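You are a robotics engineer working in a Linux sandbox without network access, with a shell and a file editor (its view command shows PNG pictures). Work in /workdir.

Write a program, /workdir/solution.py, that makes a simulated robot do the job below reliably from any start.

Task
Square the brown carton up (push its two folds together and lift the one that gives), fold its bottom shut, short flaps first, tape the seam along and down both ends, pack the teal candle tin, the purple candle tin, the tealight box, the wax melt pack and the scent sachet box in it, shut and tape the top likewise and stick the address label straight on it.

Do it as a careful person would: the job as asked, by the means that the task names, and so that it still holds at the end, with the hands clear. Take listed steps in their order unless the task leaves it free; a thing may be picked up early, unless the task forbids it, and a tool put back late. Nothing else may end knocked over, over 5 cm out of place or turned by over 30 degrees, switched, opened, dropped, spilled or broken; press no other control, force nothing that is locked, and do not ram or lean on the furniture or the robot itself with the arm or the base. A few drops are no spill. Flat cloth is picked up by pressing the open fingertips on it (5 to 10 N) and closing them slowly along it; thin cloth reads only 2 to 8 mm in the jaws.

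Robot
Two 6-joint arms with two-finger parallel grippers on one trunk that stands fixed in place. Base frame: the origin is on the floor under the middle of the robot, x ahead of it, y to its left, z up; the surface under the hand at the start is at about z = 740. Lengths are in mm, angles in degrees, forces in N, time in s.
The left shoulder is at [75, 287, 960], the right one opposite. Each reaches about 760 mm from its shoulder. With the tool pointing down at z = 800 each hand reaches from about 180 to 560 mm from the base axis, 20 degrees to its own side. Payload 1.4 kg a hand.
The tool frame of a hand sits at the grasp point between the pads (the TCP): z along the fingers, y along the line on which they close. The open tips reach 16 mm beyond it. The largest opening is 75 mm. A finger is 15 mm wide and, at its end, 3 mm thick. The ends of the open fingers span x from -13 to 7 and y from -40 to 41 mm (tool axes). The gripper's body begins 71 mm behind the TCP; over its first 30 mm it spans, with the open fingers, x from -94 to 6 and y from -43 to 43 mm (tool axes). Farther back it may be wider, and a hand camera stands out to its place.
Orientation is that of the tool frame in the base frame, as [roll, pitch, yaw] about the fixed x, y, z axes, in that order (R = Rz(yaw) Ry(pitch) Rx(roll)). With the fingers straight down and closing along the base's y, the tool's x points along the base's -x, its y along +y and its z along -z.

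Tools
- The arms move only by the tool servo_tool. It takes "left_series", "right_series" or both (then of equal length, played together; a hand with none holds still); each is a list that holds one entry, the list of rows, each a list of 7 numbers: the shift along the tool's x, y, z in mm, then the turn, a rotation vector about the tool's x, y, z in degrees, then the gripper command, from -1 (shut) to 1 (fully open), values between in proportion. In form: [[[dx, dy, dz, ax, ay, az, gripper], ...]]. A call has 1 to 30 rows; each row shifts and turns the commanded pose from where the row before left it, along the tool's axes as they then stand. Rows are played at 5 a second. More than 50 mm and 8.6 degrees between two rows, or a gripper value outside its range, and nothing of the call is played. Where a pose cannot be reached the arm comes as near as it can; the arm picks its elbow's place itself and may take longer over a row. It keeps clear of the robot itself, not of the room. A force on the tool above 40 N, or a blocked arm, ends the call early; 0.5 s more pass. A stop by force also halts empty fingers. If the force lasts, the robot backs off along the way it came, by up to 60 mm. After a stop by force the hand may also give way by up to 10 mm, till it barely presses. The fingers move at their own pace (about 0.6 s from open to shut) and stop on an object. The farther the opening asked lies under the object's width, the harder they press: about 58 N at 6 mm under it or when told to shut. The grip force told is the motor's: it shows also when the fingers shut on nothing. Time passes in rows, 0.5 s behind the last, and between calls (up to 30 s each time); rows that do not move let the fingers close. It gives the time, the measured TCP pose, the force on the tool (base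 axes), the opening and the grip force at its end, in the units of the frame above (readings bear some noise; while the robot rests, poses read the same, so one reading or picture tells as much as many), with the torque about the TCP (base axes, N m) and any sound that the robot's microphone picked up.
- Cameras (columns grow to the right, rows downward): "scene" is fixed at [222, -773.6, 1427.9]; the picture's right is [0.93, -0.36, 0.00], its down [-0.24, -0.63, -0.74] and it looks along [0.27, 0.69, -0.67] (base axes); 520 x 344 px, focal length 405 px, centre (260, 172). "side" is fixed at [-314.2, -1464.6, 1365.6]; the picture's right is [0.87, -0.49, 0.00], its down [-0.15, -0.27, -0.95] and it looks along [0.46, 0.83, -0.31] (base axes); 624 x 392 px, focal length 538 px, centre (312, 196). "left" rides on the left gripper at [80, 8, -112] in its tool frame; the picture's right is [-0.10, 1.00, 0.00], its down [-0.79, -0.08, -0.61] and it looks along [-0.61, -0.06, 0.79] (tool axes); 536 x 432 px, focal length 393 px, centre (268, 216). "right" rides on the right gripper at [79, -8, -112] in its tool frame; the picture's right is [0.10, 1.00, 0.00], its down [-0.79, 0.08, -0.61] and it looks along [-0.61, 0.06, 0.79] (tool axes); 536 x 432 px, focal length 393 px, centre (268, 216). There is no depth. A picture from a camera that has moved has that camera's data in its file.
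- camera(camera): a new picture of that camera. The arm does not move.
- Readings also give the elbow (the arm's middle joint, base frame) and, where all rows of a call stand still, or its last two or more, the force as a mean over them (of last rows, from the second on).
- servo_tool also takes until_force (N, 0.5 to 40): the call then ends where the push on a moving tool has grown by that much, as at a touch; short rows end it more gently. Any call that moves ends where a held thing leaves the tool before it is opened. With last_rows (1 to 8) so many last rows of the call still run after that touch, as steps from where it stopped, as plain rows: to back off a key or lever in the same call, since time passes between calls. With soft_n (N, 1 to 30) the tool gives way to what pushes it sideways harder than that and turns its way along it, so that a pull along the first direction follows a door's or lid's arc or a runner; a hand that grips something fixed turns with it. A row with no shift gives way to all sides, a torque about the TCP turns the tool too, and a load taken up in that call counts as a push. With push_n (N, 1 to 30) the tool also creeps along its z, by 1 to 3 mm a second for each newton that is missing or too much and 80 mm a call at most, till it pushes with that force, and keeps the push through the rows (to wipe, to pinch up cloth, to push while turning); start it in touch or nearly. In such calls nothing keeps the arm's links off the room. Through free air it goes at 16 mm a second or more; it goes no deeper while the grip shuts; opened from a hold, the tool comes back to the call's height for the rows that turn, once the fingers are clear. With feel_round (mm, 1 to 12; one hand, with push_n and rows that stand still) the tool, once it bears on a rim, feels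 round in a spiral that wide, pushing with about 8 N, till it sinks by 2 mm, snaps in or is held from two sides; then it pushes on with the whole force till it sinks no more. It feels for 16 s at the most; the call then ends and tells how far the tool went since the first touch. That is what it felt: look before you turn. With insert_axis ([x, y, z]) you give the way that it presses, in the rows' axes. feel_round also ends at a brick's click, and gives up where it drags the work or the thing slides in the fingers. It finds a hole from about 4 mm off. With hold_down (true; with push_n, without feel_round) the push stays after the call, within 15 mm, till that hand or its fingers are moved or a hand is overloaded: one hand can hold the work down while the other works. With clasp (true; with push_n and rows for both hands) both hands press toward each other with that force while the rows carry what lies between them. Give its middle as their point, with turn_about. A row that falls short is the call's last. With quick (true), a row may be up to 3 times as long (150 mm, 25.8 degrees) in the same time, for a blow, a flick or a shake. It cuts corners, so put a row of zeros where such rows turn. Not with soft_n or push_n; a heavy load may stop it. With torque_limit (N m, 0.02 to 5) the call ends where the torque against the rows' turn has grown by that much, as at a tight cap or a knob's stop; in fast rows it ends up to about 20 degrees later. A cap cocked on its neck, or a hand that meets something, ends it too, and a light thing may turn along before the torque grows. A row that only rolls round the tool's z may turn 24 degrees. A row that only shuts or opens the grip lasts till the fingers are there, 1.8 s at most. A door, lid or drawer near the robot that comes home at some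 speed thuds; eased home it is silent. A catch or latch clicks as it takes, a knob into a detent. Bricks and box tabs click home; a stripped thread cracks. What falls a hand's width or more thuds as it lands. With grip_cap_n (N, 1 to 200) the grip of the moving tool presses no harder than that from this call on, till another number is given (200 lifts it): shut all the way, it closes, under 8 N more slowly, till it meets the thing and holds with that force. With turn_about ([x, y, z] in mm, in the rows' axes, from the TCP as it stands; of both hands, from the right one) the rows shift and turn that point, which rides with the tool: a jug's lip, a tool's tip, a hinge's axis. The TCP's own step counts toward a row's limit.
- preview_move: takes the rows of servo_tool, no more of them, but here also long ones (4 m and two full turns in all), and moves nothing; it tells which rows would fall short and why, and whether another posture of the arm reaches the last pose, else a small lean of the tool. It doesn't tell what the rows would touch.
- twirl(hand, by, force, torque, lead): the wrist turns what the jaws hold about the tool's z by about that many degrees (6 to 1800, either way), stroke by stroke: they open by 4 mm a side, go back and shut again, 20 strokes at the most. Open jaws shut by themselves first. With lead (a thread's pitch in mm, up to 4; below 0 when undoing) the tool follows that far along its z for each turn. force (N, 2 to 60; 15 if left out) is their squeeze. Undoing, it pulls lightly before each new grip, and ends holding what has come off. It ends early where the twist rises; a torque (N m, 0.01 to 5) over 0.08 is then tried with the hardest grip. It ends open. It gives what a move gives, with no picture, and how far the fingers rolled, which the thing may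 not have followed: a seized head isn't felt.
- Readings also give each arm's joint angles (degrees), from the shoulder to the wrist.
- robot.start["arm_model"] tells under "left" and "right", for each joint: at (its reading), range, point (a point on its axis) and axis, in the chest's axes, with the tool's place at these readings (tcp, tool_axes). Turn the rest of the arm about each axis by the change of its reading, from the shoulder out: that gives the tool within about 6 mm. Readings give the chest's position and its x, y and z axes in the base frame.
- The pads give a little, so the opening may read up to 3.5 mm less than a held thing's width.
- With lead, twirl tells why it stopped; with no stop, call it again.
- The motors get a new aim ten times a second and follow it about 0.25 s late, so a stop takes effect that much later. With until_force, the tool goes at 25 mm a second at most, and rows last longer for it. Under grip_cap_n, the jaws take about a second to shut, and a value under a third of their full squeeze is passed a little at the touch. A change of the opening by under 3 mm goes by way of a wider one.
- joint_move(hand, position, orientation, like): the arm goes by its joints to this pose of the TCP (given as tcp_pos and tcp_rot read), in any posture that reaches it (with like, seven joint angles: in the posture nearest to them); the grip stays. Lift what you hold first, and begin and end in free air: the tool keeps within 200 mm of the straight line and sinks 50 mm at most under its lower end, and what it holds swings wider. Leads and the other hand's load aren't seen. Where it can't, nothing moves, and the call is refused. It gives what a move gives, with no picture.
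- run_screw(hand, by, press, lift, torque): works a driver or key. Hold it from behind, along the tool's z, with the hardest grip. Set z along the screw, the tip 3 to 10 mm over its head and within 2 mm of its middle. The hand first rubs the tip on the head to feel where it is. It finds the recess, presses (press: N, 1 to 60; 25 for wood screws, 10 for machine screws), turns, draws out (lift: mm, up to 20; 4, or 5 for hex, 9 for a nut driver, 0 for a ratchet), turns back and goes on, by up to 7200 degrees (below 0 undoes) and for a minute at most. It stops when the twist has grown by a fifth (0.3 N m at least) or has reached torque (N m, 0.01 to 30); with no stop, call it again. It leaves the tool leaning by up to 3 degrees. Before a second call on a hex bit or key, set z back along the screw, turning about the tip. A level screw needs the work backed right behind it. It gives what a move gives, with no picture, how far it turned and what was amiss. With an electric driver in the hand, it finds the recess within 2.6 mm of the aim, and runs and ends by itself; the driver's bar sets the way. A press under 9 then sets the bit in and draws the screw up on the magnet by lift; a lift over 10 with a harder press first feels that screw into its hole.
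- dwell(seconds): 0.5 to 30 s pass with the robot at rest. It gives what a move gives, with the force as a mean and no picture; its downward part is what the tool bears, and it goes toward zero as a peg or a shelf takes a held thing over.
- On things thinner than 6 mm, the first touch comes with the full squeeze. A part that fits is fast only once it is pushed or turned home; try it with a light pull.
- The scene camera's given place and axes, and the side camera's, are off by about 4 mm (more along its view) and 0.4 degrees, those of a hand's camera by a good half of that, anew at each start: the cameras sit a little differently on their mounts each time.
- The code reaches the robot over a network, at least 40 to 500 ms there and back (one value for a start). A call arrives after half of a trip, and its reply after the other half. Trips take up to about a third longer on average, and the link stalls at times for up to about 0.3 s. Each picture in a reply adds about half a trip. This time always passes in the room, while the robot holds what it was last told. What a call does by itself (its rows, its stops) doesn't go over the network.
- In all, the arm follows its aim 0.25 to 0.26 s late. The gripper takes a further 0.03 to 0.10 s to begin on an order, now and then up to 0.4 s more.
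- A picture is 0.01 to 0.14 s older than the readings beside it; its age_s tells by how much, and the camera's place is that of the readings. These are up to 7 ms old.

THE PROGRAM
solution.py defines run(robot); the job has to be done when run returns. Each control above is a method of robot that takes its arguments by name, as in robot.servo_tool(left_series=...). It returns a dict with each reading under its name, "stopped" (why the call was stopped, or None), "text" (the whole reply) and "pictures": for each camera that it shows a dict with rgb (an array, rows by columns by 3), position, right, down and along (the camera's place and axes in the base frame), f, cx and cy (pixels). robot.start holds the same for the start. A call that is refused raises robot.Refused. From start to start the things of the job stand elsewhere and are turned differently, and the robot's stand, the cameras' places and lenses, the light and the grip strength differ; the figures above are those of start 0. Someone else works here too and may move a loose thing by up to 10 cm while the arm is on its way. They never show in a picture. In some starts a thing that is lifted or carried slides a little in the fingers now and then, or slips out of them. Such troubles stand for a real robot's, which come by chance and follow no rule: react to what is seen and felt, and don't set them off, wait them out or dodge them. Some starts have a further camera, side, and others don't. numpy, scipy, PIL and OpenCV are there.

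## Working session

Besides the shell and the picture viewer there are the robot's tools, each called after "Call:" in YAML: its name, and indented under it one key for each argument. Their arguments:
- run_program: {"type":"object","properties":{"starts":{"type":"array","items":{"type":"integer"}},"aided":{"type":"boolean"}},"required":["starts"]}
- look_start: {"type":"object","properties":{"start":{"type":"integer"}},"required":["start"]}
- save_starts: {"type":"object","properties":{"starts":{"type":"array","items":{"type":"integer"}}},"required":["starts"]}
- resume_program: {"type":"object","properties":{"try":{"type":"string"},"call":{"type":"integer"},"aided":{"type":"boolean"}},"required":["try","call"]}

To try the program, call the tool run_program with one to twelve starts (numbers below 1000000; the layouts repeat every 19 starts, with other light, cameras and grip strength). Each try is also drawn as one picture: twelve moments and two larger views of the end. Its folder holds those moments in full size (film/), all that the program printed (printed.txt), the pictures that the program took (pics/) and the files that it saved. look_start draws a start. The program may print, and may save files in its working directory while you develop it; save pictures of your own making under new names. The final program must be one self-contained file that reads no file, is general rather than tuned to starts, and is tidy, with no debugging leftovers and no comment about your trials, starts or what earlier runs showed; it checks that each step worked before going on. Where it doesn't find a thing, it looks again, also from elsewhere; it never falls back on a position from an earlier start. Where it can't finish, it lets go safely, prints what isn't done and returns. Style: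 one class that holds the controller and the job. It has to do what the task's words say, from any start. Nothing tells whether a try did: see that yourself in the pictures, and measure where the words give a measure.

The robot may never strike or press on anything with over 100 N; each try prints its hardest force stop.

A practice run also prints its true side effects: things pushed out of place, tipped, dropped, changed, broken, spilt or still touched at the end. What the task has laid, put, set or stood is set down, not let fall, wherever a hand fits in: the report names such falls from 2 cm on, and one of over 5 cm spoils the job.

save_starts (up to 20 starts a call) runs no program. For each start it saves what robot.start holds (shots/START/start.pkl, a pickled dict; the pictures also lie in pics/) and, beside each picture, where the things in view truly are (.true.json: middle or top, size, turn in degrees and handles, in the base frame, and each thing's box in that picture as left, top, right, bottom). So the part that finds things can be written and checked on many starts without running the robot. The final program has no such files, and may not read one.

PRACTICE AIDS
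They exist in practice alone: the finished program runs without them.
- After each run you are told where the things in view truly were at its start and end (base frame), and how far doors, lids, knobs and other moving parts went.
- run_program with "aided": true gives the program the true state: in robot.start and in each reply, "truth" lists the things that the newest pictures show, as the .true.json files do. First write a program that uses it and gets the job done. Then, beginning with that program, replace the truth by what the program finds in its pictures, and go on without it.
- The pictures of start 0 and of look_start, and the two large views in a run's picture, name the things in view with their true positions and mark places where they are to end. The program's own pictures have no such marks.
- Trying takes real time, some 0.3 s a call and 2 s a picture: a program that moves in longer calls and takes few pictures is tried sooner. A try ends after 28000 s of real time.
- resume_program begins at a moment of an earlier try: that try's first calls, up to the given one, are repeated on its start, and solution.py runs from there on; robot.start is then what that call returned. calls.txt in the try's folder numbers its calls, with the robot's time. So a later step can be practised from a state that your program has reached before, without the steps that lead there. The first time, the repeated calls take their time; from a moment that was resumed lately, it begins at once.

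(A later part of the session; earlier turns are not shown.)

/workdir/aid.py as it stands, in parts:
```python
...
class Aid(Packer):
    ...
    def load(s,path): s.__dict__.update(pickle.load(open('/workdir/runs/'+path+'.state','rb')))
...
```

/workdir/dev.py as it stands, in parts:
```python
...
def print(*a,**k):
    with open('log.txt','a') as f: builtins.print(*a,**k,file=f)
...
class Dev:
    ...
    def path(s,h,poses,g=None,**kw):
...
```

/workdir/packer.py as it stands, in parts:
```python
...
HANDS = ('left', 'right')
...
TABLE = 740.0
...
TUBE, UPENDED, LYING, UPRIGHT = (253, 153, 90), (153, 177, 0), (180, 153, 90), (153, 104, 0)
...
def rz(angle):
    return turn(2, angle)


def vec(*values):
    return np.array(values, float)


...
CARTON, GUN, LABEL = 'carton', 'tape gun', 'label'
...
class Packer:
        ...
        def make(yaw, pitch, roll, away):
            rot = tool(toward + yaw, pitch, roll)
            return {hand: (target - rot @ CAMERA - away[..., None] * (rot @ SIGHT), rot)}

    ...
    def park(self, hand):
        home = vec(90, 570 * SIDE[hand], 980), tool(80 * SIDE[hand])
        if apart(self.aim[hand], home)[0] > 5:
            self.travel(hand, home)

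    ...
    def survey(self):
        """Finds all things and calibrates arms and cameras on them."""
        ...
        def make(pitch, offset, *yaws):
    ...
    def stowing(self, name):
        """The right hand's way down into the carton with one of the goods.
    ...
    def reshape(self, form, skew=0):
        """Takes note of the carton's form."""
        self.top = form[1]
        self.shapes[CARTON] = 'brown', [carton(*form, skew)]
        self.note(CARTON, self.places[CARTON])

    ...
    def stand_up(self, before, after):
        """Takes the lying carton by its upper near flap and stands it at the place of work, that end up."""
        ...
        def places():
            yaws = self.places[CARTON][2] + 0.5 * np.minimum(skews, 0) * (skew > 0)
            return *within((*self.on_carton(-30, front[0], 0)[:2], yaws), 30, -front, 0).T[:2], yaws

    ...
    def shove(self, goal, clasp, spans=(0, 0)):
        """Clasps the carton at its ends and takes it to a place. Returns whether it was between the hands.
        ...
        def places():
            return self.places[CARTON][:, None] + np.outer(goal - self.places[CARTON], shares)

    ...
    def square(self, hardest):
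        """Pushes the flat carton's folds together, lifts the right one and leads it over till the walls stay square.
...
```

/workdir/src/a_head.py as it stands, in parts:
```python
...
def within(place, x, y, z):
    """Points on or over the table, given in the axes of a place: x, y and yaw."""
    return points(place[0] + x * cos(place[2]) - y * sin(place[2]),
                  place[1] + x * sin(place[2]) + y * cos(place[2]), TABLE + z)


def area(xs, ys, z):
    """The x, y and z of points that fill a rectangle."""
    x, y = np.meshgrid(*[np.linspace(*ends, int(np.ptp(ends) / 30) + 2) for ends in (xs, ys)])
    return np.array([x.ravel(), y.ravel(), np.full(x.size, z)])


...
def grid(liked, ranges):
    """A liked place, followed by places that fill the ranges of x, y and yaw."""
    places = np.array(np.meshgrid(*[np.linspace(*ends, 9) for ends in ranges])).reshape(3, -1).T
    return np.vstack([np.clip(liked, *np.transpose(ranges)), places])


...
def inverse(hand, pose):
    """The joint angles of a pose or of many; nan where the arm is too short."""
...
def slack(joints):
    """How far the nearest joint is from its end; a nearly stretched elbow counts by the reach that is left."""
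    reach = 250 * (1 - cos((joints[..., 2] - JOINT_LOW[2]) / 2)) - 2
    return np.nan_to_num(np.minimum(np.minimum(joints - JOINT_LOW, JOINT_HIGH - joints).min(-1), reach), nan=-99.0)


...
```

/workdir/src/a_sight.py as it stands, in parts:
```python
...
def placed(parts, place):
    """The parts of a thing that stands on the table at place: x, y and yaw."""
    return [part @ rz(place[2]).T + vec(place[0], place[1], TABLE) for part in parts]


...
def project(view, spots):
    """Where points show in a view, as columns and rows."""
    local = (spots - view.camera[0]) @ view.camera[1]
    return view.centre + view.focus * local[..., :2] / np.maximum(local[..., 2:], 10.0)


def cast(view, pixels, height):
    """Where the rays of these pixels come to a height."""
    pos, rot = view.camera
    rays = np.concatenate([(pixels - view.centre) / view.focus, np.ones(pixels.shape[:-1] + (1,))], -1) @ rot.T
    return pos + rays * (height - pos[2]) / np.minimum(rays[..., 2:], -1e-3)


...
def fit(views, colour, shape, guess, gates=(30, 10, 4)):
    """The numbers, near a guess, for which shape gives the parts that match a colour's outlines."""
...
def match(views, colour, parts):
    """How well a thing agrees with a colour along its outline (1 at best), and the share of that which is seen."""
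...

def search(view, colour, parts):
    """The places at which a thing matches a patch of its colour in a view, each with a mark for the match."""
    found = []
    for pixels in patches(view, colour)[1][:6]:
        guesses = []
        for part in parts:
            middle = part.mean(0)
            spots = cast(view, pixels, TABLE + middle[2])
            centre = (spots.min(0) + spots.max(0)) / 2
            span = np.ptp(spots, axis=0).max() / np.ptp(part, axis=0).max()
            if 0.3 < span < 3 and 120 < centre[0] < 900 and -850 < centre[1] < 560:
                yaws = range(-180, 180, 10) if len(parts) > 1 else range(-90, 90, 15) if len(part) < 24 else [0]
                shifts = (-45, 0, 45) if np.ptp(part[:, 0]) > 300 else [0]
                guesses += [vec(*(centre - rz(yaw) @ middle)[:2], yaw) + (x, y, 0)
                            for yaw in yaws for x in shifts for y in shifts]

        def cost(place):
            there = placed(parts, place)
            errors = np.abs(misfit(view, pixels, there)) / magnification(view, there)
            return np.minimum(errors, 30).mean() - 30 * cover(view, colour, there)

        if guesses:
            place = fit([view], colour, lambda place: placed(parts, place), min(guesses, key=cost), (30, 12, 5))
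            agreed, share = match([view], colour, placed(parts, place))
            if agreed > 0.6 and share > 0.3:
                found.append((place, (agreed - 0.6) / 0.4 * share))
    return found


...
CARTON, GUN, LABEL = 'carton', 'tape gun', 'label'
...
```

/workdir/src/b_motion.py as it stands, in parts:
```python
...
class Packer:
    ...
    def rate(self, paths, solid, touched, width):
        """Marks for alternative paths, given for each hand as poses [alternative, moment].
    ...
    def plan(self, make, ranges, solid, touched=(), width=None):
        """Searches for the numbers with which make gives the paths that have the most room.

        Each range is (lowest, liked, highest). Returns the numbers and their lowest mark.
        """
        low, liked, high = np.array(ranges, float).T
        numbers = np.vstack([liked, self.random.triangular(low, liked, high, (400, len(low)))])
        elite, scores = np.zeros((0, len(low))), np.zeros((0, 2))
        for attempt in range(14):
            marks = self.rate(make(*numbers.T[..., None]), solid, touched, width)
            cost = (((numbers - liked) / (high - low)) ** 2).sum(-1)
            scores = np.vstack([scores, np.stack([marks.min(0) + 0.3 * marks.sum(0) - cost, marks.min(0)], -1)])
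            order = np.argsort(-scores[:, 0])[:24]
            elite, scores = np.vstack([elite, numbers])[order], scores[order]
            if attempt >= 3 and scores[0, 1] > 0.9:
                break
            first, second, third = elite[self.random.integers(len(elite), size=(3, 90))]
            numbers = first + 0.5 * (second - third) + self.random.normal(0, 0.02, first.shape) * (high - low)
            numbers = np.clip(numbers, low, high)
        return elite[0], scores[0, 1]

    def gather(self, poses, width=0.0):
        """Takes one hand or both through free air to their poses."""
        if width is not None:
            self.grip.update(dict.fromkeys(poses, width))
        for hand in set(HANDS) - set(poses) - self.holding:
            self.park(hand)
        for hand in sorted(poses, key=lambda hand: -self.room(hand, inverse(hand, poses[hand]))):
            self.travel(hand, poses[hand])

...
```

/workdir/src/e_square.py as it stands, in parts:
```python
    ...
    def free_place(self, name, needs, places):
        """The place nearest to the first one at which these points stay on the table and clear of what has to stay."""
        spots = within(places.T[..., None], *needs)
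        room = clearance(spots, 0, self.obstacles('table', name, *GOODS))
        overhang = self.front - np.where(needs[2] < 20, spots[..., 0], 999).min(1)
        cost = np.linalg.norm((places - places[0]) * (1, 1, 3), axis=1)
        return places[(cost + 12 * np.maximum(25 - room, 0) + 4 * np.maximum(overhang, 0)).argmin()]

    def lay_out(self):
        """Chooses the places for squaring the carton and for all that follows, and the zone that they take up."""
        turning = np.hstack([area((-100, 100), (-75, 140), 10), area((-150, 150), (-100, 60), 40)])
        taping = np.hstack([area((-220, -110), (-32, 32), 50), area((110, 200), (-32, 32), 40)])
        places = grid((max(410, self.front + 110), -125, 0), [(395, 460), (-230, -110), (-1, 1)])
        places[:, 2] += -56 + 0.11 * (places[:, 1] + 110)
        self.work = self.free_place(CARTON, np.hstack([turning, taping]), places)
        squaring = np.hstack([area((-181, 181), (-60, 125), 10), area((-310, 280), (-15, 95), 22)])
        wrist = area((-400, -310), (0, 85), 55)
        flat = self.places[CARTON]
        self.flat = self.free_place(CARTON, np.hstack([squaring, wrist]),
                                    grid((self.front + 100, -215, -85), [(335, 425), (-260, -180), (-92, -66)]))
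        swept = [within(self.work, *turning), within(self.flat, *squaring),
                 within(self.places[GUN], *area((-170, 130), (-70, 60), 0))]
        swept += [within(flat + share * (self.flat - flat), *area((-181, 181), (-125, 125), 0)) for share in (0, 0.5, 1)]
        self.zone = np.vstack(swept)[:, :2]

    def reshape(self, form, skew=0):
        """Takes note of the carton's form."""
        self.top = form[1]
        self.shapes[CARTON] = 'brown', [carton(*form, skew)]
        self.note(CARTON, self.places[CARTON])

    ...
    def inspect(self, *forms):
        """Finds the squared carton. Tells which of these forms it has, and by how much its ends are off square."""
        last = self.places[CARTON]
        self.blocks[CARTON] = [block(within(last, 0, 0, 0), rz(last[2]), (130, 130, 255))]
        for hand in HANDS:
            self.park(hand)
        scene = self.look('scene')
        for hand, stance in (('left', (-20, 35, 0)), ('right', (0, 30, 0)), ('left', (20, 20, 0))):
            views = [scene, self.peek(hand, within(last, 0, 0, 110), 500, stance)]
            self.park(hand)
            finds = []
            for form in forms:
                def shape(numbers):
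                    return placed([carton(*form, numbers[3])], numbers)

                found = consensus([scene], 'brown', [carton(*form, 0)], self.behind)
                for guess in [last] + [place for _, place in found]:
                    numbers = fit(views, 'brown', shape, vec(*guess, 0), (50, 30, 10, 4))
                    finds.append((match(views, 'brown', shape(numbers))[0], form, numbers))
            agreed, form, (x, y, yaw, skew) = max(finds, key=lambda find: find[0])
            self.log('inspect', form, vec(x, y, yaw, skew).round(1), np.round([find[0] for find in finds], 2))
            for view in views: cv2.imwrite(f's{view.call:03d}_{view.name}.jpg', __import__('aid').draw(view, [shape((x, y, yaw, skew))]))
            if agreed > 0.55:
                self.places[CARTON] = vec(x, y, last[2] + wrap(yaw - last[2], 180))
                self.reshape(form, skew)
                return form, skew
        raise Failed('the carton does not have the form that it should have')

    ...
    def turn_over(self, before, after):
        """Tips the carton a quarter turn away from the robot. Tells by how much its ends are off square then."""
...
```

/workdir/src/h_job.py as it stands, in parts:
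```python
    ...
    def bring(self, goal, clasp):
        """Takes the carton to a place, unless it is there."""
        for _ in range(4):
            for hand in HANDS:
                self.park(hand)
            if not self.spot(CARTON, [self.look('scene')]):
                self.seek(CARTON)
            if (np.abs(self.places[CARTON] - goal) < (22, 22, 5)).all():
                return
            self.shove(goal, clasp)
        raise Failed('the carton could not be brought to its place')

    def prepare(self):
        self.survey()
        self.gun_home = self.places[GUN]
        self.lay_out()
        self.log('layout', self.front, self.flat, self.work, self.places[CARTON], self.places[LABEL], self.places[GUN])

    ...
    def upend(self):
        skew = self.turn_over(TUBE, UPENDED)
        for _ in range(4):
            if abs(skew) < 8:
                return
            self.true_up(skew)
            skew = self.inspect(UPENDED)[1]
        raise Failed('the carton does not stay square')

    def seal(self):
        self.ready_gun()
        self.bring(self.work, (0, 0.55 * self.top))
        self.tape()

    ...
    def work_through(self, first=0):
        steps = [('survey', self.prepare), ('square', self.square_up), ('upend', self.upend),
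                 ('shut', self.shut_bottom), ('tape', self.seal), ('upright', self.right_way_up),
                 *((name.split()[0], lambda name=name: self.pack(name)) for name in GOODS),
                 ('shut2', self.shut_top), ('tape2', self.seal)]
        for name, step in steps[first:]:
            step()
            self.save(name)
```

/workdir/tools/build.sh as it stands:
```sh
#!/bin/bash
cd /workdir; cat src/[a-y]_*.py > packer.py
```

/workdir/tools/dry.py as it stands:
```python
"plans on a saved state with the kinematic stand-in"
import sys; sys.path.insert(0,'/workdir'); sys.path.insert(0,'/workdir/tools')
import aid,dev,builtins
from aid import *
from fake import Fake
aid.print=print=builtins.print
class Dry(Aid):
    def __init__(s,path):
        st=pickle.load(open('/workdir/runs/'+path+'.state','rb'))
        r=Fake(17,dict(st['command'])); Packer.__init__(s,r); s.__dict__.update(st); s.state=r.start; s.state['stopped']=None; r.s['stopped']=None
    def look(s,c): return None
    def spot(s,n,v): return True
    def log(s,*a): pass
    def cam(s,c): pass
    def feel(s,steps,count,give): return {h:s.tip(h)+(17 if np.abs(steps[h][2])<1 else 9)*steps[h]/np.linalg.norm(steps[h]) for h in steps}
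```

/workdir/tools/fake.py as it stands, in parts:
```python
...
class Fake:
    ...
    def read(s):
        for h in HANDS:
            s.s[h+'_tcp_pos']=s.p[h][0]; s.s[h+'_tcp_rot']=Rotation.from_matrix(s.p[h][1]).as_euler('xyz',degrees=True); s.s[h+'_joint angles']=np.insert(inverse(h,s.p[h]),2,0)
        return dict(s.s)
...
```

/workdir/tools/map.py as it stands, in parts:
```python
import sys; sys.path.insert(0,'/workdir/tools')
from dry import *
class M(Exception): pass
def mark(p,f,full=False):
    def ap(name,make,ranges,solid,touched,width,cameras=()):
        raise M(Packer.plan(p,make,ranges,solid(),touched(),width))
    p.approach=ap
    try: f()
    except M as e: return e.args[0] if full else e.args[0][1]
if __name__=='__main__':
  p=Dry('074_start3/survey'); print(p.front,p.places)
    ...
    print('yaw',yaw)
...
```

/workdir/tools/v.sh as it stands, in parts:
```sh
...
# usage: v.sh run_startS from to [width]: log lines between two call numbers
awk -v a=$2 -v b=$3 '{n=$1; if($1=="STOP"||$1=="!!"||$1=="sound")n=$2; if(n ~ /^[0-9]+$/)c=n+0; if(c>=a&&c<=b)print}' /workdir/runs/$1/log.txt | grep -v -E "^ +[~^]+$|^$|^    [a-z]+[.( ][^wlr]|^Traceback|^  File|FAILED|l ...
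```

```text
truly, parts that move: brown carton front bottom flap turns from 90 (shut) to 0 (open) degrees: 0 at the start, 0 to 0 on the way, 0 at the end; brown carton left bottom flap turns from 90 (shut) to 0 (open) degrees: 0 at the start, 0 to 0 on the way, 0 at the end; brown carton back bottom flap turns from 90 (shut) to 0 (open) degrees: 0 at the start, 0 to 0 on the way, 0 at the end; brown carton left wall turns from 90 (shut) to 0 (open) degrees: 2 at the start, 2 to 2 on the way, 2 at the end; brown carton right bottom flap turns from 90 (shut) to 0 (open) degrees: -0 at the start, -0 to -0 on the way, -0 at the end; brown carton back wall turns from 90 (shut) to 0 (open) degrees: 178 at the start, 178 to 178 on the way, 178 at the end; brown carton left top flap turns from 90 (shut) to 0 (open) degrees: 0 at the start, 0 to 0 on the way, 0 at the end; brown carton front top flap turns from 90 (shut) to 0 (open) degrees: 0 at the start, 0 to 0 on the way, 0 at the end

start 12: the program ran to its end; ended at 65 s after 29 calls; force stops 0; side effects: none; picture: runs/076_start12/film.png
truly, at the start (base frame, mm): brown carton middle [433.0, -73.0, 742.0], turned -102.0 degrees; candle tin middle [444.0, 102.0, 759.0], turned 40.0 degrees; brown carton inside top [390.0, -63.0, 818.0], turned -102.0 degrees; candle tin middle [323.0, 333.0, 759.0], turned -118.0 degrees; tealight box middle [436.0, 209.0, 758.0], turned 96.0 degrees; wax melt pack middle [335.0, 241.0, 752.0], turned 2.0 degrees; scent sachet box middle [550.0, 281.0, 751.0], turned -16.0 degrees; address label middle [592.0, 104.0, 815.0], turned -90.0 degrees; brown carton left bottom flap middle [356.0, -25.0, 748.0], turned to 0.0 degrees (shut 90.0, open 0.0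); brown carton front bottom flap middle [346.0, -54.0, 742.0], turned to 0.0 degrees (shut 90.0, open 0.0); brown carton back bottom flap middle [315.0, -200.0, 751.0], turned to 0.0 degrees (shut 90.0, open 0.0); brown carton left wall middle [440.0, -43.0, 748.0], turned to 2.0 degrees (shut 90.0, open 0.0); brown carton right bottom flap middle [312.0, -231.0, 744.0], turned to -0.0 degrees (shut 90.0, open 0.0); brown carton back wall middle [401.0, -219.0, 751.0], turned to 178.0 degrees (shut 90.0, open 0.0); brown carton right wall middle [395.0, -249.0, 744.0], turned to 2.0 degrees (shut 90.0, open 0.0); brown carton left top flap middle [523.0, -61.0, 748.0], turned to 0.0 degrees (shut 90.0, open 0.0)
truly, at the end (base frame, mm): brown carton middle [433.0, -73.0, 742.0], turned -102.0 degrees; candle tin middle [444.0, 102.0, 759.0], turned 40.0 degrees; brown carton inside top [390.0, -63.0, 818.0], turned -102.0 degrees; candle tin middle [323.0, 333.0, 759.0], turned -118.0 degrees; tealight box middle [436.0, 209.0, 758.0], turned 96.0 degrees; wax melt pack middle [335.0, 241.0, 752.0], turned 2.0 degrees; scent sachet box middle [550.0, 281.0, 751.0], turned -16.0 degrees; address label middle [592.0, 104.0, 815.0], turned -90.0 degrees
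truly, parts that move: brown carton left bottom flap turns from 90 (shut) to 0 (open) degrees: 0 at the start, 0 to 0 on the way, 0 at the end; brown carton front bottom flap turns from 90 (shut) to 0 (open) degrees: 0 at the start, 0 to 0 on the way, 0 at the end; brown carton back bottom flap turns from 90 (shut) to 0 (open) degrees: 0 at the start, 0 to 0 on the way, 0 at the end; brown carton left wall turns from 90 (shut) to 0 (open) degrees: 2 at the start, 2 to 2 on the way, 2 at the end; brown carton right bottom flap turns from 90 (shut) to 0 (open) degrees: -0 at the start, -0 to -0 on the way, -0 at the end; brown carton back wall turns from 90 (shut) to 0 (open) degrees: 178 at the start, 178 to 178 on the way, 178 at the end; brown carton right wall turns from 90 (shut) to 0 (open) degrees: 2 at the start, 2 to 2 on the way, 2 at the end; brown carton left top flap turns from 90 (shut) to 0 (open) degrees: 0 at the start, 0 to 0 on the way, 0 at the end

start 13: the program ran to its end; ended at 59 s after 29 calls; force stops 0; side effects: none; picture: runs/076_start13/film.png
truly, at the start (base frame, mm): candle tin middle [467.0, 68.0, 759.0], turned 179.0 degrees; brown carton inside top [397.0, -170.0, 818.0], turned -108.0 degrees; candle tin middle [310.0, 189.0, 759.0], turned 133.0 degrees; tealight box middle [327.0, -3.0, 758.0], turned 46.0 degrees; wax melt pack middle [429.0, 202.0, 752.0], turned -166.0 degrees; scent sachet box middle [589.0, 201.0, 751.0], turned 57.0 degrees; address label middle [611.0, 42.0, 815.0], turned -98.0 degrees; brown carton front bottom flap middle [355.0, -157.0, 742.0], turned to 0.0 degrees (shut 90.0, open 0.0); brown carton left bottom flap middle [368.0, -129.0, 748.0], turned to 0.0 degrees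 (shut 90.0, open 0.0); brown carton back bottom flap middle [310.0, -300.0, 751.0], turned to 0.0 degrees (shut 90.0, open 0.0); brown carton left wall middle [449.0, -155.0, 748.0], turned to 2.0 degrees (shut 90.0, open 0.0); brown carton right bottom flap middle [304.0, -330.0, 744.0], turned to -0.0 degrees (shut 90.0, open 0.0); brown carton back wall middle [394.0, -327.0, 751.0], turned to 178.0 degrees (shut 90.0, open 0.0); brown carton right wall middle [385.0, -356.0, 744.0], turned to 2.0 degrees (shut 90.0, open 0.0); brown carton left top flap middle [530.0, -181.0, 748.0], turned to 0.0 degrees (shut 90.0, open 0.0); brown carton front top flap middle [524.0, -211.0, 742.0], turned to 0.0 degrees (shut 90.0, open 0.0)
truly, at the end (base frame, mm): brown carton middle [440.0, -184.0, 742.0], turned -108.0 degrees; candle tin middle [467.0, 68.0, 759.0], turned 179.0 degrees; brown carton inside top [397.0, -170.0, 818.0], turned -108.0 degrees; candle tin middle [310.0, 189.0, 759.0], turned 133.0 degrees; tealight box middle [327.0, -3.0, 758.0], turned 46.0 degrees; wax melt pack middle [429.0, 202.0, 752.0], turned -166.0 degrees; scent sachet box middle [589.0, 201.0, 751.0], turned 57.0 degrees; address label middle [611.0, 42.0, 815.0], turned -98.0 degrees; brown carton right bottom flap middle [304.0, -330.0, 744.0], turned to -0.0 degrees (shut 90.0, open 0.0); brown carton back bottom flap middle [310.0, -300.0, 751.0], turned to 0.0 degrees (shut 90.0, open 0.0); brown carton right wall middle [385.0, -356.0, 744.0], turned to 2.0 degrees (shut 90.0, open 0.0); brown carton back wall middle [394.0, -327.0, 751.0], turned to 178.0 degrees (shut 90.0, open 0.0)
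truly, parts that move: brown carton front bottom flap turns from 90 (shut) to 0 (open) degrees: 0 at the start, 0 to 0 on the way, 0 at the end; brown carton left bottom flap turns from 90 (shut) to 0 (open) degrees: 0 at the start, 0 to 0 on the way, 0 at the end; brown carton back bottom flap turns from 90 (shut) to 0 (open) degrees: 0 at the start, 0 to 0 on the way, 0 at the end; brown carton left wall turns from 90 (shut) to 0 (open) degrees: 2 at the start, 2 to 2 on the way, 2 at the end; brown carton right bottom flap turns from 90 (shut) to 0 (open) degrees: -0 at the start, -0 to -0 on the way, -0 at the end; brown carton back wall turns from 90 (shut) to 0 (open) degrees: 178 at the start, 178 to 178 on the way, 178 at the end; brown carton right wall turns from 90 (shut) to 0 (open) degrees: 2 at the start, 2 to 2 on the way, 2 at the end; brown carton left top flap turns from 90 (shut) to 0 (open) degrees: 0 at the start, 0 to 0 on the way, 0 at the end

start 14: the program ran to its end; ended at 68 s after 30 calls; force stops 0; side effects: none; picture: runs/076_start14/film.png
truly, at the start (base frame, mm): brown carton middle [405.0, -320.0, 742.0], turned -59.0 degrees; candle tin middle [467.0, -19.0, 759.0], turned 65.0 degrees; brown carton inside top [367.0, -343.0, 818.0], turned -59.0 degrees; candle tin middle [298.0, -95.0, 759.0], turned 75.0 degrees; tealight box middle [369.0, 125.0, 758.0], turned 148.0 degrees; wax melt pack middle [336.0, 30.0, 752.0], turned 4.0 degrees; scent sachet box middle [562.0, -214.0, 751.0], turned -70.0 degrees; address label middle [566.0, -66.0, 815.0], turned -80.0 degrees; brown carton left bottom flap middle [317.0, -338.0, 748.0], turned to 0.0 degrees (shut 90.0, open 0.0); brown carton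 left wall middle [389.0, -294.0, 748.0], turned to 2.0 degrees (shut 90.0, open 0.0); brown carton front bottom flap middle [329.0, -365.0, 742.0], turned to 0.0 degrees (shut 90.0, open 0.0); brown carton left top flap middle [462.0, -250.0, 748.0], turned to 0.0 degrees (shut 90.0, open 0.0); brown carton front top flap middle [481.0, -274.0, 742.0], turned to 0.0 degrees (shut 90.0, open 0.0); brown carton back bottom flap middle [406.0, -494.0, 751.0], turned to 0.0 degrees (shut 90.0, open 0.0); brown carton back wall middle [482.0, -448.0, 751.0], turned to 178.0 degrees (shut 90.0, open 0.0); brown carton right bottom flap middle [425.0, -518.0, 744.0], turned to -0.0 degrees (shut 90.0, open 0.0)
truly, at the end (base frame, mm): brown carton middle [405.0, -320.0, 742.0], turned -59.0 degrees; candle tin middle [467.0, -19.0, 759.0], turned 65.0 degrees; brown carton inside top [367.0, -343.0, 818.0], turned -59.0 degrees; candle tin middle [298.0, -95.0, 759.0], turned 75.0 degrees; tealight box middle [369.0, 125.0, 758.0], turned 148.0 degrees; wax melt pack middle [336.0, 30.0, 752.0], turned 4.0 degrees; scent sachet box middle [562.0, -214.0, 751.0], turned -70.0 degrees; address label middle [566.0, -66.0, 815.0], turned -80.0 degrees; brown carton front bottom flap middle [329.0, -365.0, 742.0], turned to 0.0 degrees (shut 90.0, open 0.0); brown carton left bottom flap middle [317.0, -338.0, 748.0], turned to 0.0 degrees (shut 90.0, open 0.0); brown carton back bottom flap middle [406.0, -494.0, 751.0], turned to 0.0 degrees (shut 90.0, open 0.0); brown carton right bottom flap middle [425.0, -518.0, 744.0], turned to -0.0 degrees (shut 90.0, open 0.0)
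truly, parts that move: brown carton left bottom flap turns from 90 (shut) to 0 (open) degrees: 0 at the start, 0 to 0 on the way, 0 at the end; brown carton left wall turns from 90 (shut) to 0 (open) degrees: 2 at the start, 2 to 2 on the way, 2 at the end; brown carton front bottom flap turns from 90 (shut) to 0 (open) degrees: 0 at the start, 0 to 0 on the way, 0 at the end; brown carton left top flap turns from 90 (shut) to 0 (open) degrees: 0 at the start, 0 to 0 on the way, 0 at the end; brown carton front top flap turns from 90 (shut) to 0 (open) degrees: 0 at the start, 0 to 0 on the way, 0 at the end; brown carton back bottom flap turns from 90 (shut) to 0 (open) degrees: 0 at the start, 0 to 0 on the way, 0 at the end; brown carton back wall turns from 90 (shut) to 0 (open) degrees: 178 at the start, 178 to 178 on the way, 178 at the end; brown carton right bottom flap turns from 90 (shut) to 0 (open) degrees: -0 at the start, -0 to -0 on the way, -0 at the end

start 15: the program ran to its end; ended at 64 s after 30 calls; force stops 0; side effects: none; picture: runs/076_start15/film.png
truly, at the start (base frame, mm): brown carton middle [350.0, -175.0, 742.0], turned -61.0 degrees; candle tin middle [445.0, 243.0, 759.0], turned 143.0 degrees; brown carton inside top [311.0, -197.0, 818.0], turned -61.0 degrees; candle tin middle [330.0, 120.0, 759.0], turned 65.0 degrees; tealight box middle [304.0, 9.0, 758.0], turned 46.0 degrees; wax melt pack middle [543.0, 140.0, 752.0], turned 146.0 degrees; scent sachet box middle [240.0, 149.0, 751.0], turned 168.0 degrees; address label middle [548.0, -41.0, 815.0], turned -88.0 degrees; brown carton back wall middle [423.0, -306.0, 751.0], turned to 178.0 degrees (shut 90.0, open 0.0); brown carton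 left wall middle [336.0, -149.0, 748.0], turned to 2.0 degrees (shut 90.0, open 0.0); brown carton back bottom flap middle [346.0, -349.0, 751.0], turned to 0.0 degrees (shut 90.0, open 0.0); brown carton front bottom flap middle [273.0, -219.0, 742.0], turned to 0.0 degrees (shut 90.0, open 0.0); brown carton left bottom flap middle [262.0, -190.0, 748.0], turned to 0.0 degrees (shut 90.0, open 0.0); brown carton right wall middle [438.0, -333.0, 744.0], turned to 2.0 degrees (shut 90.0, open 0.0); brown carton back top flap middle [501.0, -263.0, 751.0], turned to 0.0 degrees (shut 90.0, open 0.0); brown carton front top flap middle [428.0, -132.0, 742.0], turned to 0.0 degrees (shut 90.0, open 0.0)
truly, at the end (base frame, mm): brown carton middle [350.0, -175.0, 742.0], turned -61.0 degrees; candle tin middle [445.0, 243.0, 759.0], turned 143.0 degrees; brown carton inside top [311.0, -197.0, 818.0], turned -61.0 degrees; candle tin middle [330.0, 120.0, 759.0], turned 65.0 degrees; tealight box middle [304.0, 9.0, 758.0], turned 46.0 degrees; wax melt pack middle [543.0, 140.0, 752.0], turned 146.0 degrees; scent sachet box middle [240.0, 149.0, 751.0], turned 168.0 degrees; address label middle [548.0, -41.0, 815.0], turned -88.0 degrees; brown carton back bottom flap middle [346.0, -349.0, 751.0], turned to 0.0 degrees (shut 90.0, open 0.0); brown carton right bottom flap middle [364.0, -374.0, 744.0], turned to -0.0 degrees (shut 90.0, open 0.0); red tape gun middle [457.0, -655.0, 769.0], turned 1.0 degrees
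truly, parts that move: brown carton back wall turns from 90 (shut) to 0 (open) degrees: 178 at the start, 178 to 178 on the way, 178 at the end; brown carton left wall turns from 90 (shut) to 0 (open) degrees: 2 at the start, 2 to 2 on the way, 2 at the end; brown carton back bottom flap turns from 90 (shut) to 0 (open) degrees: 0 at the start, 0 to 0 on the way, 0 at the end; brown carton front bottom flap turns from 90 (shut) to 0 (open) degrees: 0 at the start, 0 to 0 on the way, 0 at the end; brown carton left bottom flap turns from 90 (shut) to 0 (open) degrees: 0 at the start, 0 to 0 on the way, 0 at the end; brown carton right wall turns from 90 (shut) to 0 (open) degrees: 2 at the start, 2 to 2 on the way, 2 at the end; brown carton back top flap turns from 90 (shut) to 0 (open) degrees: 0 at the start, 0 to 0 on the way, 0 at the end; brown carton front top flap turns from 90 (shut) to 0 (open) degrees: 0 at the start, 0 to 0 on the way, 0 at the end

start 16: the program ran to its end; ended at 76 s after 30 calls; force stops 0; side effects: none; picture: runs/076_start16/film.png
truly, at the start (base frame, mm): brown carton middle [491.0, -235.0, 742.0], turned -99.0 degrees; candle tin middle [580.0, -56.0, 759.0], turned -10.0 degrees; brown carton inside top [447.0, -228.0, 818.0], turned -99.0 degrees; candle tin middle [412.0, 159.0, 759.0], turned 167.0 degrees; tealight box middle [465.0, 17.0, 758.0], turned -87.0 degrees; wax melt pack middle [639.0, 165.0, 752.0], turned 175.0 degrees; scent sachet box middle [605.0, 58.0, 751.0], turned 131.0 degrees; address label middle [705.0, -1.0, 815.0], turned -113.0 degrees; brown carton left bottom flap middle [412.0, -192.0, 748.0], turned to 0.0 degrees (shut 90.0, open 0.0); brown carton front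 bottom flap middle [404.0, -221.0, 742.0], turned to 0.0 degrees (shut 90.0, open 0.0); brown carton back bottom flap middle [380.0, -369.0, 751.0], turned to 0.0 degrees (shut 90.0, open 0.0); brown carton left wall middle [496.0, -205.0, 748.0], turned to 2.0 degrees (shut 90.0, open 0.0); brown carton right bottom flap middle [379.0, -399.0, 744.0], turned to -0.0 degrees (shut 90.0, open 0.0); brown carton back wall middle [468.0, -383.0, 751.0], turned to 178.0 degrees (shut 90.0, open 0.0); brown carton right wall middle [463.0, -413.0, 744.0], turned to 2.0 degrees (shut 90.0, open 0.0); brown carton left top flap middle [580.0, -218.0, 748.0], turned to 0.0 degrees (shut 90.0, open 0.0)
truly, at the end (base frame, mm): brown carton middle [491.0, -235.0, 742.0], turned -99.0 degrees; candle tin middle [580.0, -56.0, 759.0], turned -10.0 degrees; brown carton inside top [447.0, -228.0, 818.0], turned -99.0 degrees; candle tin middle [412.0, 159.0, 759.0], turned 167.0 degrees; tealight box middle [465.0, 17.0, 758.0], turned -87.0 degrees; wax melt pack middle [639.0, 165.0, 752.0], turned 175.0 degrees; scent sachet box middle [605.0, 58.0, 751.0], turned 131.0 degrees; address label middle [705.0, -1.0, 815.0], turned -113.0 degrees; brown carton right bottom flap middle [379.0, -399.0, 744.0], turned to -0.0 degrees (shut 90.0, open 0.0); brown carton back bottom flap middle [380.0, -369.0, 751.0], turned to 0.0 degrees (shut 90.0, open 0.0)
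truly, parts that move: brown carton left bottom flap turns from 90 (shut) to 0 (open) degrees: 0 at the start, 0 to 0 on the way, 0 at the end; brown carton front bottom flap turns from 90 (shut) to 0 (open) degrees: 0 at the start, 0 to 0 on the way, 0 at the end; brown carton back bottom flap turns from 90 (shut) to 0 (open) degrees: 0 at the start, 0 to 0 on the way, 0 at the end; brown carton left wall turns from 90 (shut) to 0 (open) degrees: 2 at the start, 2 to 2 on the way, 2 at the end; brown carton right bottom flap turns from 90 (shut) to 0 (open) degrees: -0 at the start, -0 to -0 on the way, -0 at the end; brown carton back wall turns from 90 (shut) to 0 (open) degrees: 178 at the start, 178 to 178 on the way, 178 at the end; brown carton right wall turns from 90 (shut) to 0 (open) degrees: 2 at the start, 2 to 2 on the way, 2 at the end; brown carton left top flap turns from 90 (shut) to 0 (open) degrees: 0 at the start, 0 to 0 on the way, 0 at the end
```

```bash
cd /workdir; for d in runs/076_*; do echo "$(basename $d) $(grep -h layout $d/log.txt | sed -E 's/^[0-9]+ layout//; s/ +/ /g; s/ C\(.*//' | cut -c1-130) $(grep -h '^foot' $d/log.txt | sed -E "s/np.float64//g; s/'//g")"; done; for s in 0 1 3 4 7; do python - <<E
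import sys; sys.path.insert(0,'/workdir'); import pickle, packer
d=pickle.load(open('runs/074_start$s/survey.state','rb')); print($s,d['behind']-50,d['front'],d['places']['label'].round())
E
done
```

```text
076_start10  300.0 [ 391.2 -210. -85.5] [ 419.4 -125. -57.6] [ 475.7 -173.7 -93.1] [650.7 171.6 -34.8] [ 559.6 -516.7 -0.2] foot 771.0 front 300.0 left 538.3664280593952 errs {teal: (0 -2 -1), purp: (11 3 0), wax : (0 -2 -1), scen: (3 0 1), cart: (-3 -0 -1), tape: (-7 -8 -0), labe: (-4 -1 -4)}
076_start11  204.0 [ 413.8 -180. -66. ] [ 403.1 -125. -57.6] [ 432.8 -215.1 -121.6] [513.2 113.3 -0.5] [ 413.5 -526.8 17.5] foot 652.0 front 204.0 left 496.4526783572767 errs {teal: (-1 2 0), purp: (3 2 0), wax : (-2 4 1), scen: (2 3 -1), cart: (8 6 1), tape: (7 -1 8), labe: (-3 3 -1)}
076_start12  244.0 [ 335. -200. -82.2] [ 410. -125. -57.6] [ 409.9 -142.5 -101.6] [582.1 109.1 1. ] [ 562.9 -487.4 1.2] foot 638.0 front 244.0 left 550.6913392967542 errs {teal: (-10 5 1), purp: (-10 5 0), wax : (-9 4 0), scen: (-11 6 0), cart: (-5 7 0), tape: (-2 10 1), labe: (-10 5 1)}
076_start13  248.0 [ 348. -215. -85.] [ 410. -125. -57.6] [ 403.8 -258.4 -108.6] [597.7 37.8 -9.1] [ 494. -598.1 -9.4] foot 715.0 front 248.0 left 233.2497999458439 errs {teal: (-7 1 -1), purp: (-2 2 0), wax : (-4 -2 -0), scen: (-6 -5 -1), cart: (-10 -0 -1), tape: (-14 -6 -4), labe: (-13 -4 -1)}
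076_start14  240.0 [ 340. -215. -85.] [ 395. -215. -67.] [ 432.5 -385.6 -58.5] [549.5 -64.1 9.8] [ 486.5 -622.2 12.1] foot 687.0 front 240.0 left 346.64818330459616 errs {teal: (-15 1 0), purp: (-15 -0 0), wax : (-15 0 -0), scen: (-14 1 0), cart: (-11 3 0), tape: (-9 -0 1), labe: (-16 2 -0)}
076_start15  208.0 [ 335. -215. -85.] [ 395. -215. -66.5] [ 389.2 -247.1 -61.5] [554.3 -49.1 0.5] [ 454.1 -661.6 1.3] foot 680.0 front 208.0 left 392.93159989938397 errs {teal: (5 -1 -0), purp: (9 -0 0), wax : (7 -5 -2), scen: (9 3 2), cart: (3 -2 -0), tape: (-3 -7 0), labe: (6 -8 -1)}
076_start16  356.0 [ 425. -220. -88.8] [ 460. -125. -58.6] [ 485.7 -304.4 -97.8] [707.9 3.1 -21.5] [ 623.6 -665.2 -11.8] foot 785.0 front 356.0 left 196.72003010072712 errs {teal: (3 -0 2), purp: (1 0 0), wax : (0 3 0), scen: (2 1 -0), cart: (9 8 1), tape: (18 3 1), labe: (3 4 1)}
076_start2  180.0 [ 335. -220. -75.8] [ 411.2 -215. -67.3] [ 334.1 -300.5 -89.2] [474.8 16.1 0.4] [ 374.5 -662. 6.7] foot 617.0 front 180.0 left 398.0968101421912 errs {teal: (9 7 1), purp: (8 5 0), wax : (6 5 1), scen: (11 2 1), cart: (13 3 1), tape: (17 -36 -3), labe: (9 6 0)}
076_start5  304.0 [ 404. -215. -85.] [ 419.4 -140. -59.5] [ 483.9 -360.4 -66.7] [595.9 0. -5.3] [ 612.9 -660.8 0.8] foot 743.0 front 304.0 left 244.84496535215442 errs {teal: (1 -5 -2), purp: (6 -6 0), wax : (3 -6 -1), scen: (2 -7 -1), cart: (-4 -7 -2), tape: (-6 -15 -1), labe: (-7 -8 -2)}
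076_start6  248.0 [ 335. -200. -92.] [ 410. -125. -57.6] [ 364.1 -189. -80.9] [568.7 23.9 18.9] [ 473.6 -514.1 -6.2] foot 708.0 front 248.0 left 487.11108528248957 errs {teal: (-5 -3 0), purp: (-4 -2 0), wax : (-4 -2 -1), scen: (-5 -3 0), cart: (-4 1 0), tape: (1 -1 1), labe: (-6 -4 1)}
076_start8  252.0 [ 335. -220. -92.] [ 410. -125. -57.6] [ 459.6 -237.5 -96.7] [600.1 89.3 -27.5] [ 472.9 -511.8 23.3] foot 680.0 front 252.0 left 489.981546327433 errs {teal: (1 -0 -0), purp: (3 1 0), wax : (1 -2 -1), scen: (1 -1 -1), cart: (-4 -1 -1), tape: (-3 -8 -1), labe: (0 -1 -1)}
076_start9  248.0 [ 346.2 -200. -88.8] [ 410. -125. -57.6] [ 333.8 -221.6 -83.8] [582.3 164.2 -8.5] [ 485.8 -560.9 28.3] foot 708.0 front 248.0 left 492.4315824436052 errs {teal: (-4 1 -0), purp: (-5 1 0), wax : (-5 1 0), scen: (-4 2 0), cart: (-1 5 1), tape: (2 2 1), labe: (-4 2 -0)}
0 694.0 252.0 [561.  71.  -1.]
1 666.0 212.0 [562. -14. -30.]
3 603.0 176.0 [405.  40.   0.]
4 750.0 300.0 [612. 112.   0.]
7 799.0 344.0 [680. -36.  24.]
```

```bash
cd /workdir; cat > tools/t.py <<'E'
import sys; sys.path.insert(0,'/workdir/tools')
from map import *
p=Dry('074_start3/survey')
for k in GOODS+(GUN,): del p.blocks[k]
p.work=vec(400,-200,-60)
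for yaw in(-105,-97,-90,-80):
    print('yaw',yaw)
    for dx in(-15,10,40):
        o=[]; x=355+2.5*(yaw+90)+dx
        for y in(-360,-320,-280,-240):
            p.places[CARTON]=vec(x,y,yaw); a=mark(p,lambda:p.square(25))
            p.places[CARTON]=vec(*within((x,y,yaw),-76,0,0)[:2],yaw); p.reshape(TUBE); o.append(f'{a:5.2f}/{mark(p,lambda:p.stand_up(TUBE,UPENDED)):5.2f}')
        print(x,*o,sep='  ')
E
python tools/t.py
```

```text
yaw -105
302.5   0.61/ 0.85  -0.33/ 0.66  -1.83/ 0.48  -2.86/ 0.37
327.5   0.36/ 1.00  -0.51/ 1.00  -1.83/ 1.00  -2.89/ 0.54
357.5  -0.04/ 1.00  -0.93/ 1.00  -1.84/ 1.00  -3.02/ 0.70
yaw -97
322.5   1.00/ 0.45  -0.77/ 0.44  -1.83/ 0.43  -1.55/ 0.42
347.5   0.27/ 1.00  -0.77/ 1.00  -1.83/ 1.00  -2.92/ 0.90
377.5   0.15/ 1.00  -0.78/ 1.00  -2.08/ 1.00  -2.99/ 1.00
yaw -90
340.0   0.99/ 0.48   0.32/ 0.48  -0.79/ 0.47  -0.81/ 0.47
365.0   0.96/ 1.00  -0.87/ 1.00  -2.04/ 1.00  -1.94/ 1.00
395.0   0.22/ 1.00  -0.87/ 1.00  -2.40/ 1.00  -2.99/ 1.00
yaw -80
365.0   1.00/ 0.61   0.66/ 0.79   0.21/ 0.82  -0.82/ 0.83
390.0   1.00/ 0.82   0.34/ 1.00  -0.83/ 1.00  -0.82/ 1.00
420.0   0.71/ 1.00  -1.20/ 1.00  -2.26/ 1.00  -1.91/ 1.00
```

```bash
cd /workdir; cat > tools/t.py <<'E'
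import sys; sys.path.insert(0,'/workdir/tools')
from map import *
p=Dry('074_start4/shut')
for k in list(p.blocks):
    if k not in('table','robot'): del p.blocks[k]
def at(pl,form): p.places[CARTON]=p.work=vec(*pl); p.reshape(form)
def stow():
    o=[]
    for n in GOODS:
        P=p.stowing(n); q=inverse('right',(np.array([x[0] for x in P]),np.array([x[1] for x in P]))); o.append(p.slack('right',q).min()/12)
    return min(min(o),1)
print('tip stand stow short-top')
for yaw in(-70,-62,-54,-46):
    print('yaw',yaw)
    for x in(380,410,440):
        o=[]
        for y in(-230,-170,-110):
            pl=(x,y,yaw); m=[]
            at(pl,(153,177,90)); m.append(mark(p,lambda:p.shove(p.work,(-55,90),(153,180))))
            at(pl,LYING); m.append(mark(p,lambda:p.stand_up(LYING,UPRIGHT)))
            at(pl,UPRIGHT); m.append(stow()); m.append(mark(p,p.shut_top))
            o.append(' '.join(f'{a:5.2f}' for a in m))
        print(x,*o,sep='  | ')
E
time python tools/t.py
```

```text
tip stand stow short-top
yaw -70
380  |  1.00  1.00  1.00  0.61  |  1.00  1.00  1.00  0.67  |  1.00  1.00  1.00  0.53
410  |  1.00  1.00  1.00  0.67  |  1.00  1.00  1.00  0.57  |  1.00  1.00  1.00  0.92
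440  |  0.98  0.99  1.00  0.77  |  1.00  1.00  1.00  0.60  |  1.00  1.00  1.00  0.34
yaw -62
380  |  1.00  1.00  1.00  0.74  |  1.00  1.00  1.00  0.73  |  0.99  1.00  1.00  0.00
410  |  0.93  1.00  1.00  0.73  |  1.00  1.00  1.00 -0.01  |  1.00  1.00  1.00  0.42
440  |  0.76  1.00  1.00  0.43  |  1.00  1.00  1.00  0.36  |  1.00  1.00  1.00  0.03
yaw -54
380  |  0.63  1.00  1.00  0.60  |  0.98  1.00  1.00  0.48  |  1.00  1.00  1.00  0.44
410  |  0.39  1.00  0.94  0.03  |  0.98  1.00  1.00  0.05  |  1.00  1.00  1.00 -0.03
440  | -0.02  1.00  0.79  0.43  |  0.58  1.00  1.00 -0.04  |  0.98  1.00  1.00 -0.00
yaw -46
380  |  0.07 -0.53  0.35  0.59  |  0.68  1.00  1.00  0.54  |  0.96  1.00  1.00  0.04
410  | -0.40  0.02  0.18  0.44  |  0.35  1.00  1.00  0.39  |  0.81  1.00  1.00  0.05
440  | -4.71  0.71  0.03  0.05  | -0.60  1.00  0.75  0.02  |  0.12  1.00  0.83  0.04
real	0m35.589s
user	0m35.526s
sys	0m0.255s
```

```bash
cd /workdir; python - <<'E'
s=open('src/b_motion.py').read()
a=s.index("        low, liked, high = np.array(ranges, float).T"); b=s.index("    def gather")
s=s[:a]+'''        low, liked, high = np.array(ranges, float).T
        best = None
        for _ in range(3):
            numbers = np.vstack([liked, self.random.triangular(low, liked, high, (400, len(low)))])
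            elite, scores = np.zeros((0, len(low))), np.zeros((0, 2))
            for attempt in range(20):
                marks = self.rate(make(*numbers.T[..., None]), solid, touched, width)
                cost = (((numbers - liked) / (high - low)) ** 2).sum(-1) * (1 if attempt < 4 else 0.4)
                scores = np.vstack([scores, np.stack([marks.min(0) + 0.3 * marks.sum(0) - cost, marks.min(0)], -1)])
                order = np.argsort(-scores[:, 0])[:24]
                elite, scores = np.vstack([elite, numbers])[order], scores[order]
                if attempt >= 3 and scores[0, 1] > 0.9:
                    break
                first, second, third = elite[self.random.integers(len(elite), size=(3, 90))]
                numbers = first + 0.7 * (second - third) + self.random.normal(0, 0.02, first.shape) * (high - low)
                numbers = np.clip(numbers, low, high)
            if best is None or scores[0, 1] > best[1]:
                best = elite[0], scores[0, 1]
            if best[1] > 0.45 or len(low) < 5:
                break
        return best

'''+s[b:]
open('src/b_motion.py','w').write(s)
E
tools/build.sh; cat > tools/t.py <<'E'
import sys; sys.path.insert(0,'/workdir/tools')
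from map import *
p=Dry('074_start4/shut')
for k in list(p.blocks):
    if k not in('table','robot'): del p.blocks[k]
def at(pl,form): p.places[CARTON]=p.work=vec(*pl); p.reshape(form)
for pl in((400,-170,-56),(400,-230,-62),(440,-120,-53),(410,-110,-56)):
    at(pl,UPRIGHT); print(pl)
    for _ in range(3):
        t=time.time(); x,m=mark(p,p.shut_top,True); print('  ',x.round(),round(m,2),round(time.time()-t,1))
E
python tools/t.py
```

```text
(400, -170, -56)
   [ -36. -107.   30.   36.   76.   41.   -7.   37.   37.] 0.74 1.1
   [-42. -57.  45.  12. -40.  16.  25.  28.  44.] 0.8 2.2
   [-42. -61.  50.  15. -37.  23.  20.  33.  44.] 0.7 1.1
(400, -230, -62)
   [-41.  10.  56. -15.  99.  31. -24.  35.  22.] 0.65 1.0
   [-41.   2.  59. -20.  91.  36. -23.  56.  30.] 0.83 1.0
   [-41. -58.  46.  12. -46.  20.  24.  29.  31.] 0.63 2.0
(440, -120, -53)
   [-39. -43.  48.   8. -36.  19.  22.  28.  31.] 0.7 1.0
   [-38. -50.  50.  10. 107.  33. -24.  40.  29.] 0.83 1.1
   [-41. -47.  38.  11. -35.  19.  23.  15.  29.] 0.57 1.1
(410, -110, -56)
   [-41.  -4.  44.  -0. 101.  34. -23.   7.  25.] 0.61 1.1
   [-38. -59.  39.  15.  68.  42.   0.  12.  44.] 0.69 1.1
   [-35. -24.  36.   2.  66.  41.   1.  -7.  34.] 0.42 3.2
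```

```bash
cd /workdir; python - <<'E'
s=open('src/a_sight.py').read()
a=s.index("            middle = part.mean(0)\n            spots = cast"); b=s.index("        def cost(place):")
s=s[:a]+'''            middle = part.mean(0)
            spots = cast(view, pixels, TABLE + middle[2])
            centre = cast(view, midst(pixels), TABLE + middle[2])
            span = np.ptp(spots, axis=0).max() / np.ptp(part, axis=0).max()
            if 0.3 < span < 3.5 and 120 < centre[0] < 900 and -850 < centre[1] < 560:
                shifts = (-45, 0, 45) if np.ptp(part[:, 0]) > 200 else [0]
                for yaw in range(-180, 180, 10) if len(parts) > 1 else range(-90, 90, 15) if len(part) < 24 else [0]:
                    place = vec(*(centre - rz(yaw) @ middle)[:2], yaw)
                    place += centre - cast(view, midst(project(view, placed([part], place)[0])), centre[2])
                    guesses += [place + (x, y, 0) for x in shifts for y in shifts]

'''+s[b:]
s=s.replace('''def search(view''','''def midst(pixels):
    return (pixels.min(0) + pixels.max(0)) / 2


def search(view''')
open('src/a_sight.py','w').write(s)

s=open('src/e_square.py').read()
a=s.index("    def lay_out"); b=s.index("    def reshape")
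s=s[:a]+'''    def lay_out(self):
        """Chooses the places for squaring the carton, for the work and for the end, and the zone that they take up."""
        turning = np.hstack([area((-80, 80), (-50, 50), 10), area((-100, 100), (-75, 140), 25),
                             area((-150, 150), (-100, 60), 40)])
        taping = np.hstack([turning, area((-220, -110), (-32, 32), 50), area((110, 200), (-32, 32), 40)])
        out = np.clip(self.front - 310, 0, 50)
        places = grid((400 + out, -160 + out, 0), [(390, 450), (-230, -110), (-1, 1)])
        places[:, 2] += -56 + 0.06 * (places[:, 0] - 400) + 0.1 * np.minimum(places[:, 1] + 170, 0)
        self.work = self.free_place(CARTON, taping, places)
        self.last = self.free_place(CARTON, taping, grid((435, -200, -64), [(425, 450), (-235, -175), (-67, -62)]))
        squaring = np.hstack([area((-181, 181), (-60, 125), 10), area((-310, 280), (-15, 95), 22)])
        wrist = area((-400, -310), (0, 85), 55)
        places = grid((max(self.front + 100, 375), -215, -88), [(295, 431), (-290, -180), (-100, -72)])
        self.flat = self.free_place(CARTON, np.hstack([squaring, wrist]),
                                    places[places[:, 0] > 315 + 4 * (places[:, 2] + 90)])
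        swept = [within(self.work, *turning), within(self.flat, *squaring),
                 within(self.places[GUN], *area((-170, 130), (-70, 60), 0))]
        swept += [within(self.flat + share * (self.places[CARTON] - self.flat), *area((-181, 181), (-125, 125), 0))
                  for share in (0, 0.5, 1)]
        self.zone = np.vstack(swept)[:, :2]

'''+s[b:]
s=s.replace('''                    numbers = fit(views, 'brown', shape, vec(*guess, 0), (50, 30, 10, 4))
                    finds.append((match(views, 'brown', shape(numbers))[0], form, numbers))
''','''                    guess = vec(*guess, 0)
                    for numbers in (fit(views, 'brown', shape, guess, (50, 30, 10, 4)),
                                    fit(views, 'brown', shape, fit([scene], 'brown', shape, guess), (15, 8, 4))):
                        finds.append((match(views, 'brown', shape(numbers))[0], form, numbers))
''').replace("for guess in [last] + [place for _, place in found]:","for guess in [last] + [place for _, place in found[:1]]:")
open('src/e_square.py','w').write(s)

s=open('src/h_job.py').read()
s=s.replace("for _ in range(4):\n            for hand in HANDS:\n                self.park(hand)","for tries in range(4):\n            for hand in HANDS:\n                self.park(hand)")
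s=s.replace("< (22, 22, 5)).all()","< vec(12, 15, 3) * (1 + tries / 2)).all()")
s=s.replace('''        skew = self.turn_over(TUBE, UPENDED)
''','''        if self.flat[0] < 355 + 2.5 * (self.flat[2] + 90):
            self.bring(self.work, (0, 15))
        skew = self.turn_over(TUBE, UPENDED)
''')
s=s.replace("def seal(self):","def seal(self, place):").replace("self.bring(self.work, (0, 0.55 * self.top))","self.bring(place, (0, 0.55 * self.top))")
s=s.replace("('tape', self.seal)","('tape', lambda: self.seal(self.work))").replace("('tape2', self.seal)","('tape2', lambda: self.seal(self.last))")
s=s.replace("self.flat, self.work, self.places[CARTON]","self.flat, self.work, self.last, self.places[CARTON]")
open('src/h_job.py','w').write(s)
E
sed -i 's/s\.last\b/s.seen/g' aid.py; sed -i 's/s.T={}; s.calls=0; s.views=\[\]; s.seen=\[\]/s.T={}; s.calls=0; s.views=[]; s.seen=[]/' aid.py; grep -c "s.seen" aid.py; tools/build.sh; cat tools/fake.py | head -40; grep inspect runs/074_start0/log.txt | cut -c1-150
```

```text
8
"a kinematic stand-in for the robot, to check plans without the simulator"
import sys,pickle; sys.path.insert(0,'/workdir')
from packer import *
class Fake:
    class Refused(Exception): pass
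    def __init__(s,start=9,poses=None):
        s.start=pickle.load(open(f'/workdir/shots/{start}/start.pkl','rb')); s.s=dict(s.start); s.rows=0
        s.p={h:(vec(*s.s[h+'_tcp_pos']),Rotation.from_euler('xyz',s.s[h+'_tcp_rot'],degrees=True).as_matrix()) for h in HANDS}
        if poses: s.p=poses; s.start=s.read()
    def read(s):
        for h in HANDS:
            s.s[h+'_tcp_pos']=s.p[h][0]; s.s[h+'_tcp_rot']=Rotation.from_matrix(s.p[h][1]).as_euler('xyz',degrees=True); s.s[h+'_joint angles']=np.insert(inverse(h,s.p[h]),2,0)
        return dict(s.s)
    def servo_tool(s,**kw):
        for h in HANDS:
            for r in kw.get(h+'_series',[[]])[0]:
                assert np.linalg.norm(r[:3])<=50 and np.linalg.norm(r[3:6])<=8.6
                p,R=s.p[h]; s.p[h]=(p+R@r[:3],R@Rotation.from_rotvec(r[3:6],degrees=True).as_matrix()); s.s[h+'_grip_width']=(r[6]+1)*37.5; s.rows+=1
                if slack(inverse(h,s.p[h]))<0: print('fake: out of range',h,inverse(h,s.p[h]).round())
        return s.read()
    def camera(s,camera): return {}
    def dwell(s,**k): return s.read()
219 inspect (153, 177, 0) [ 413.9 -107.8  -41.4    5.6] [0.6 0.3] C(333 -154 866)y-59t90
```

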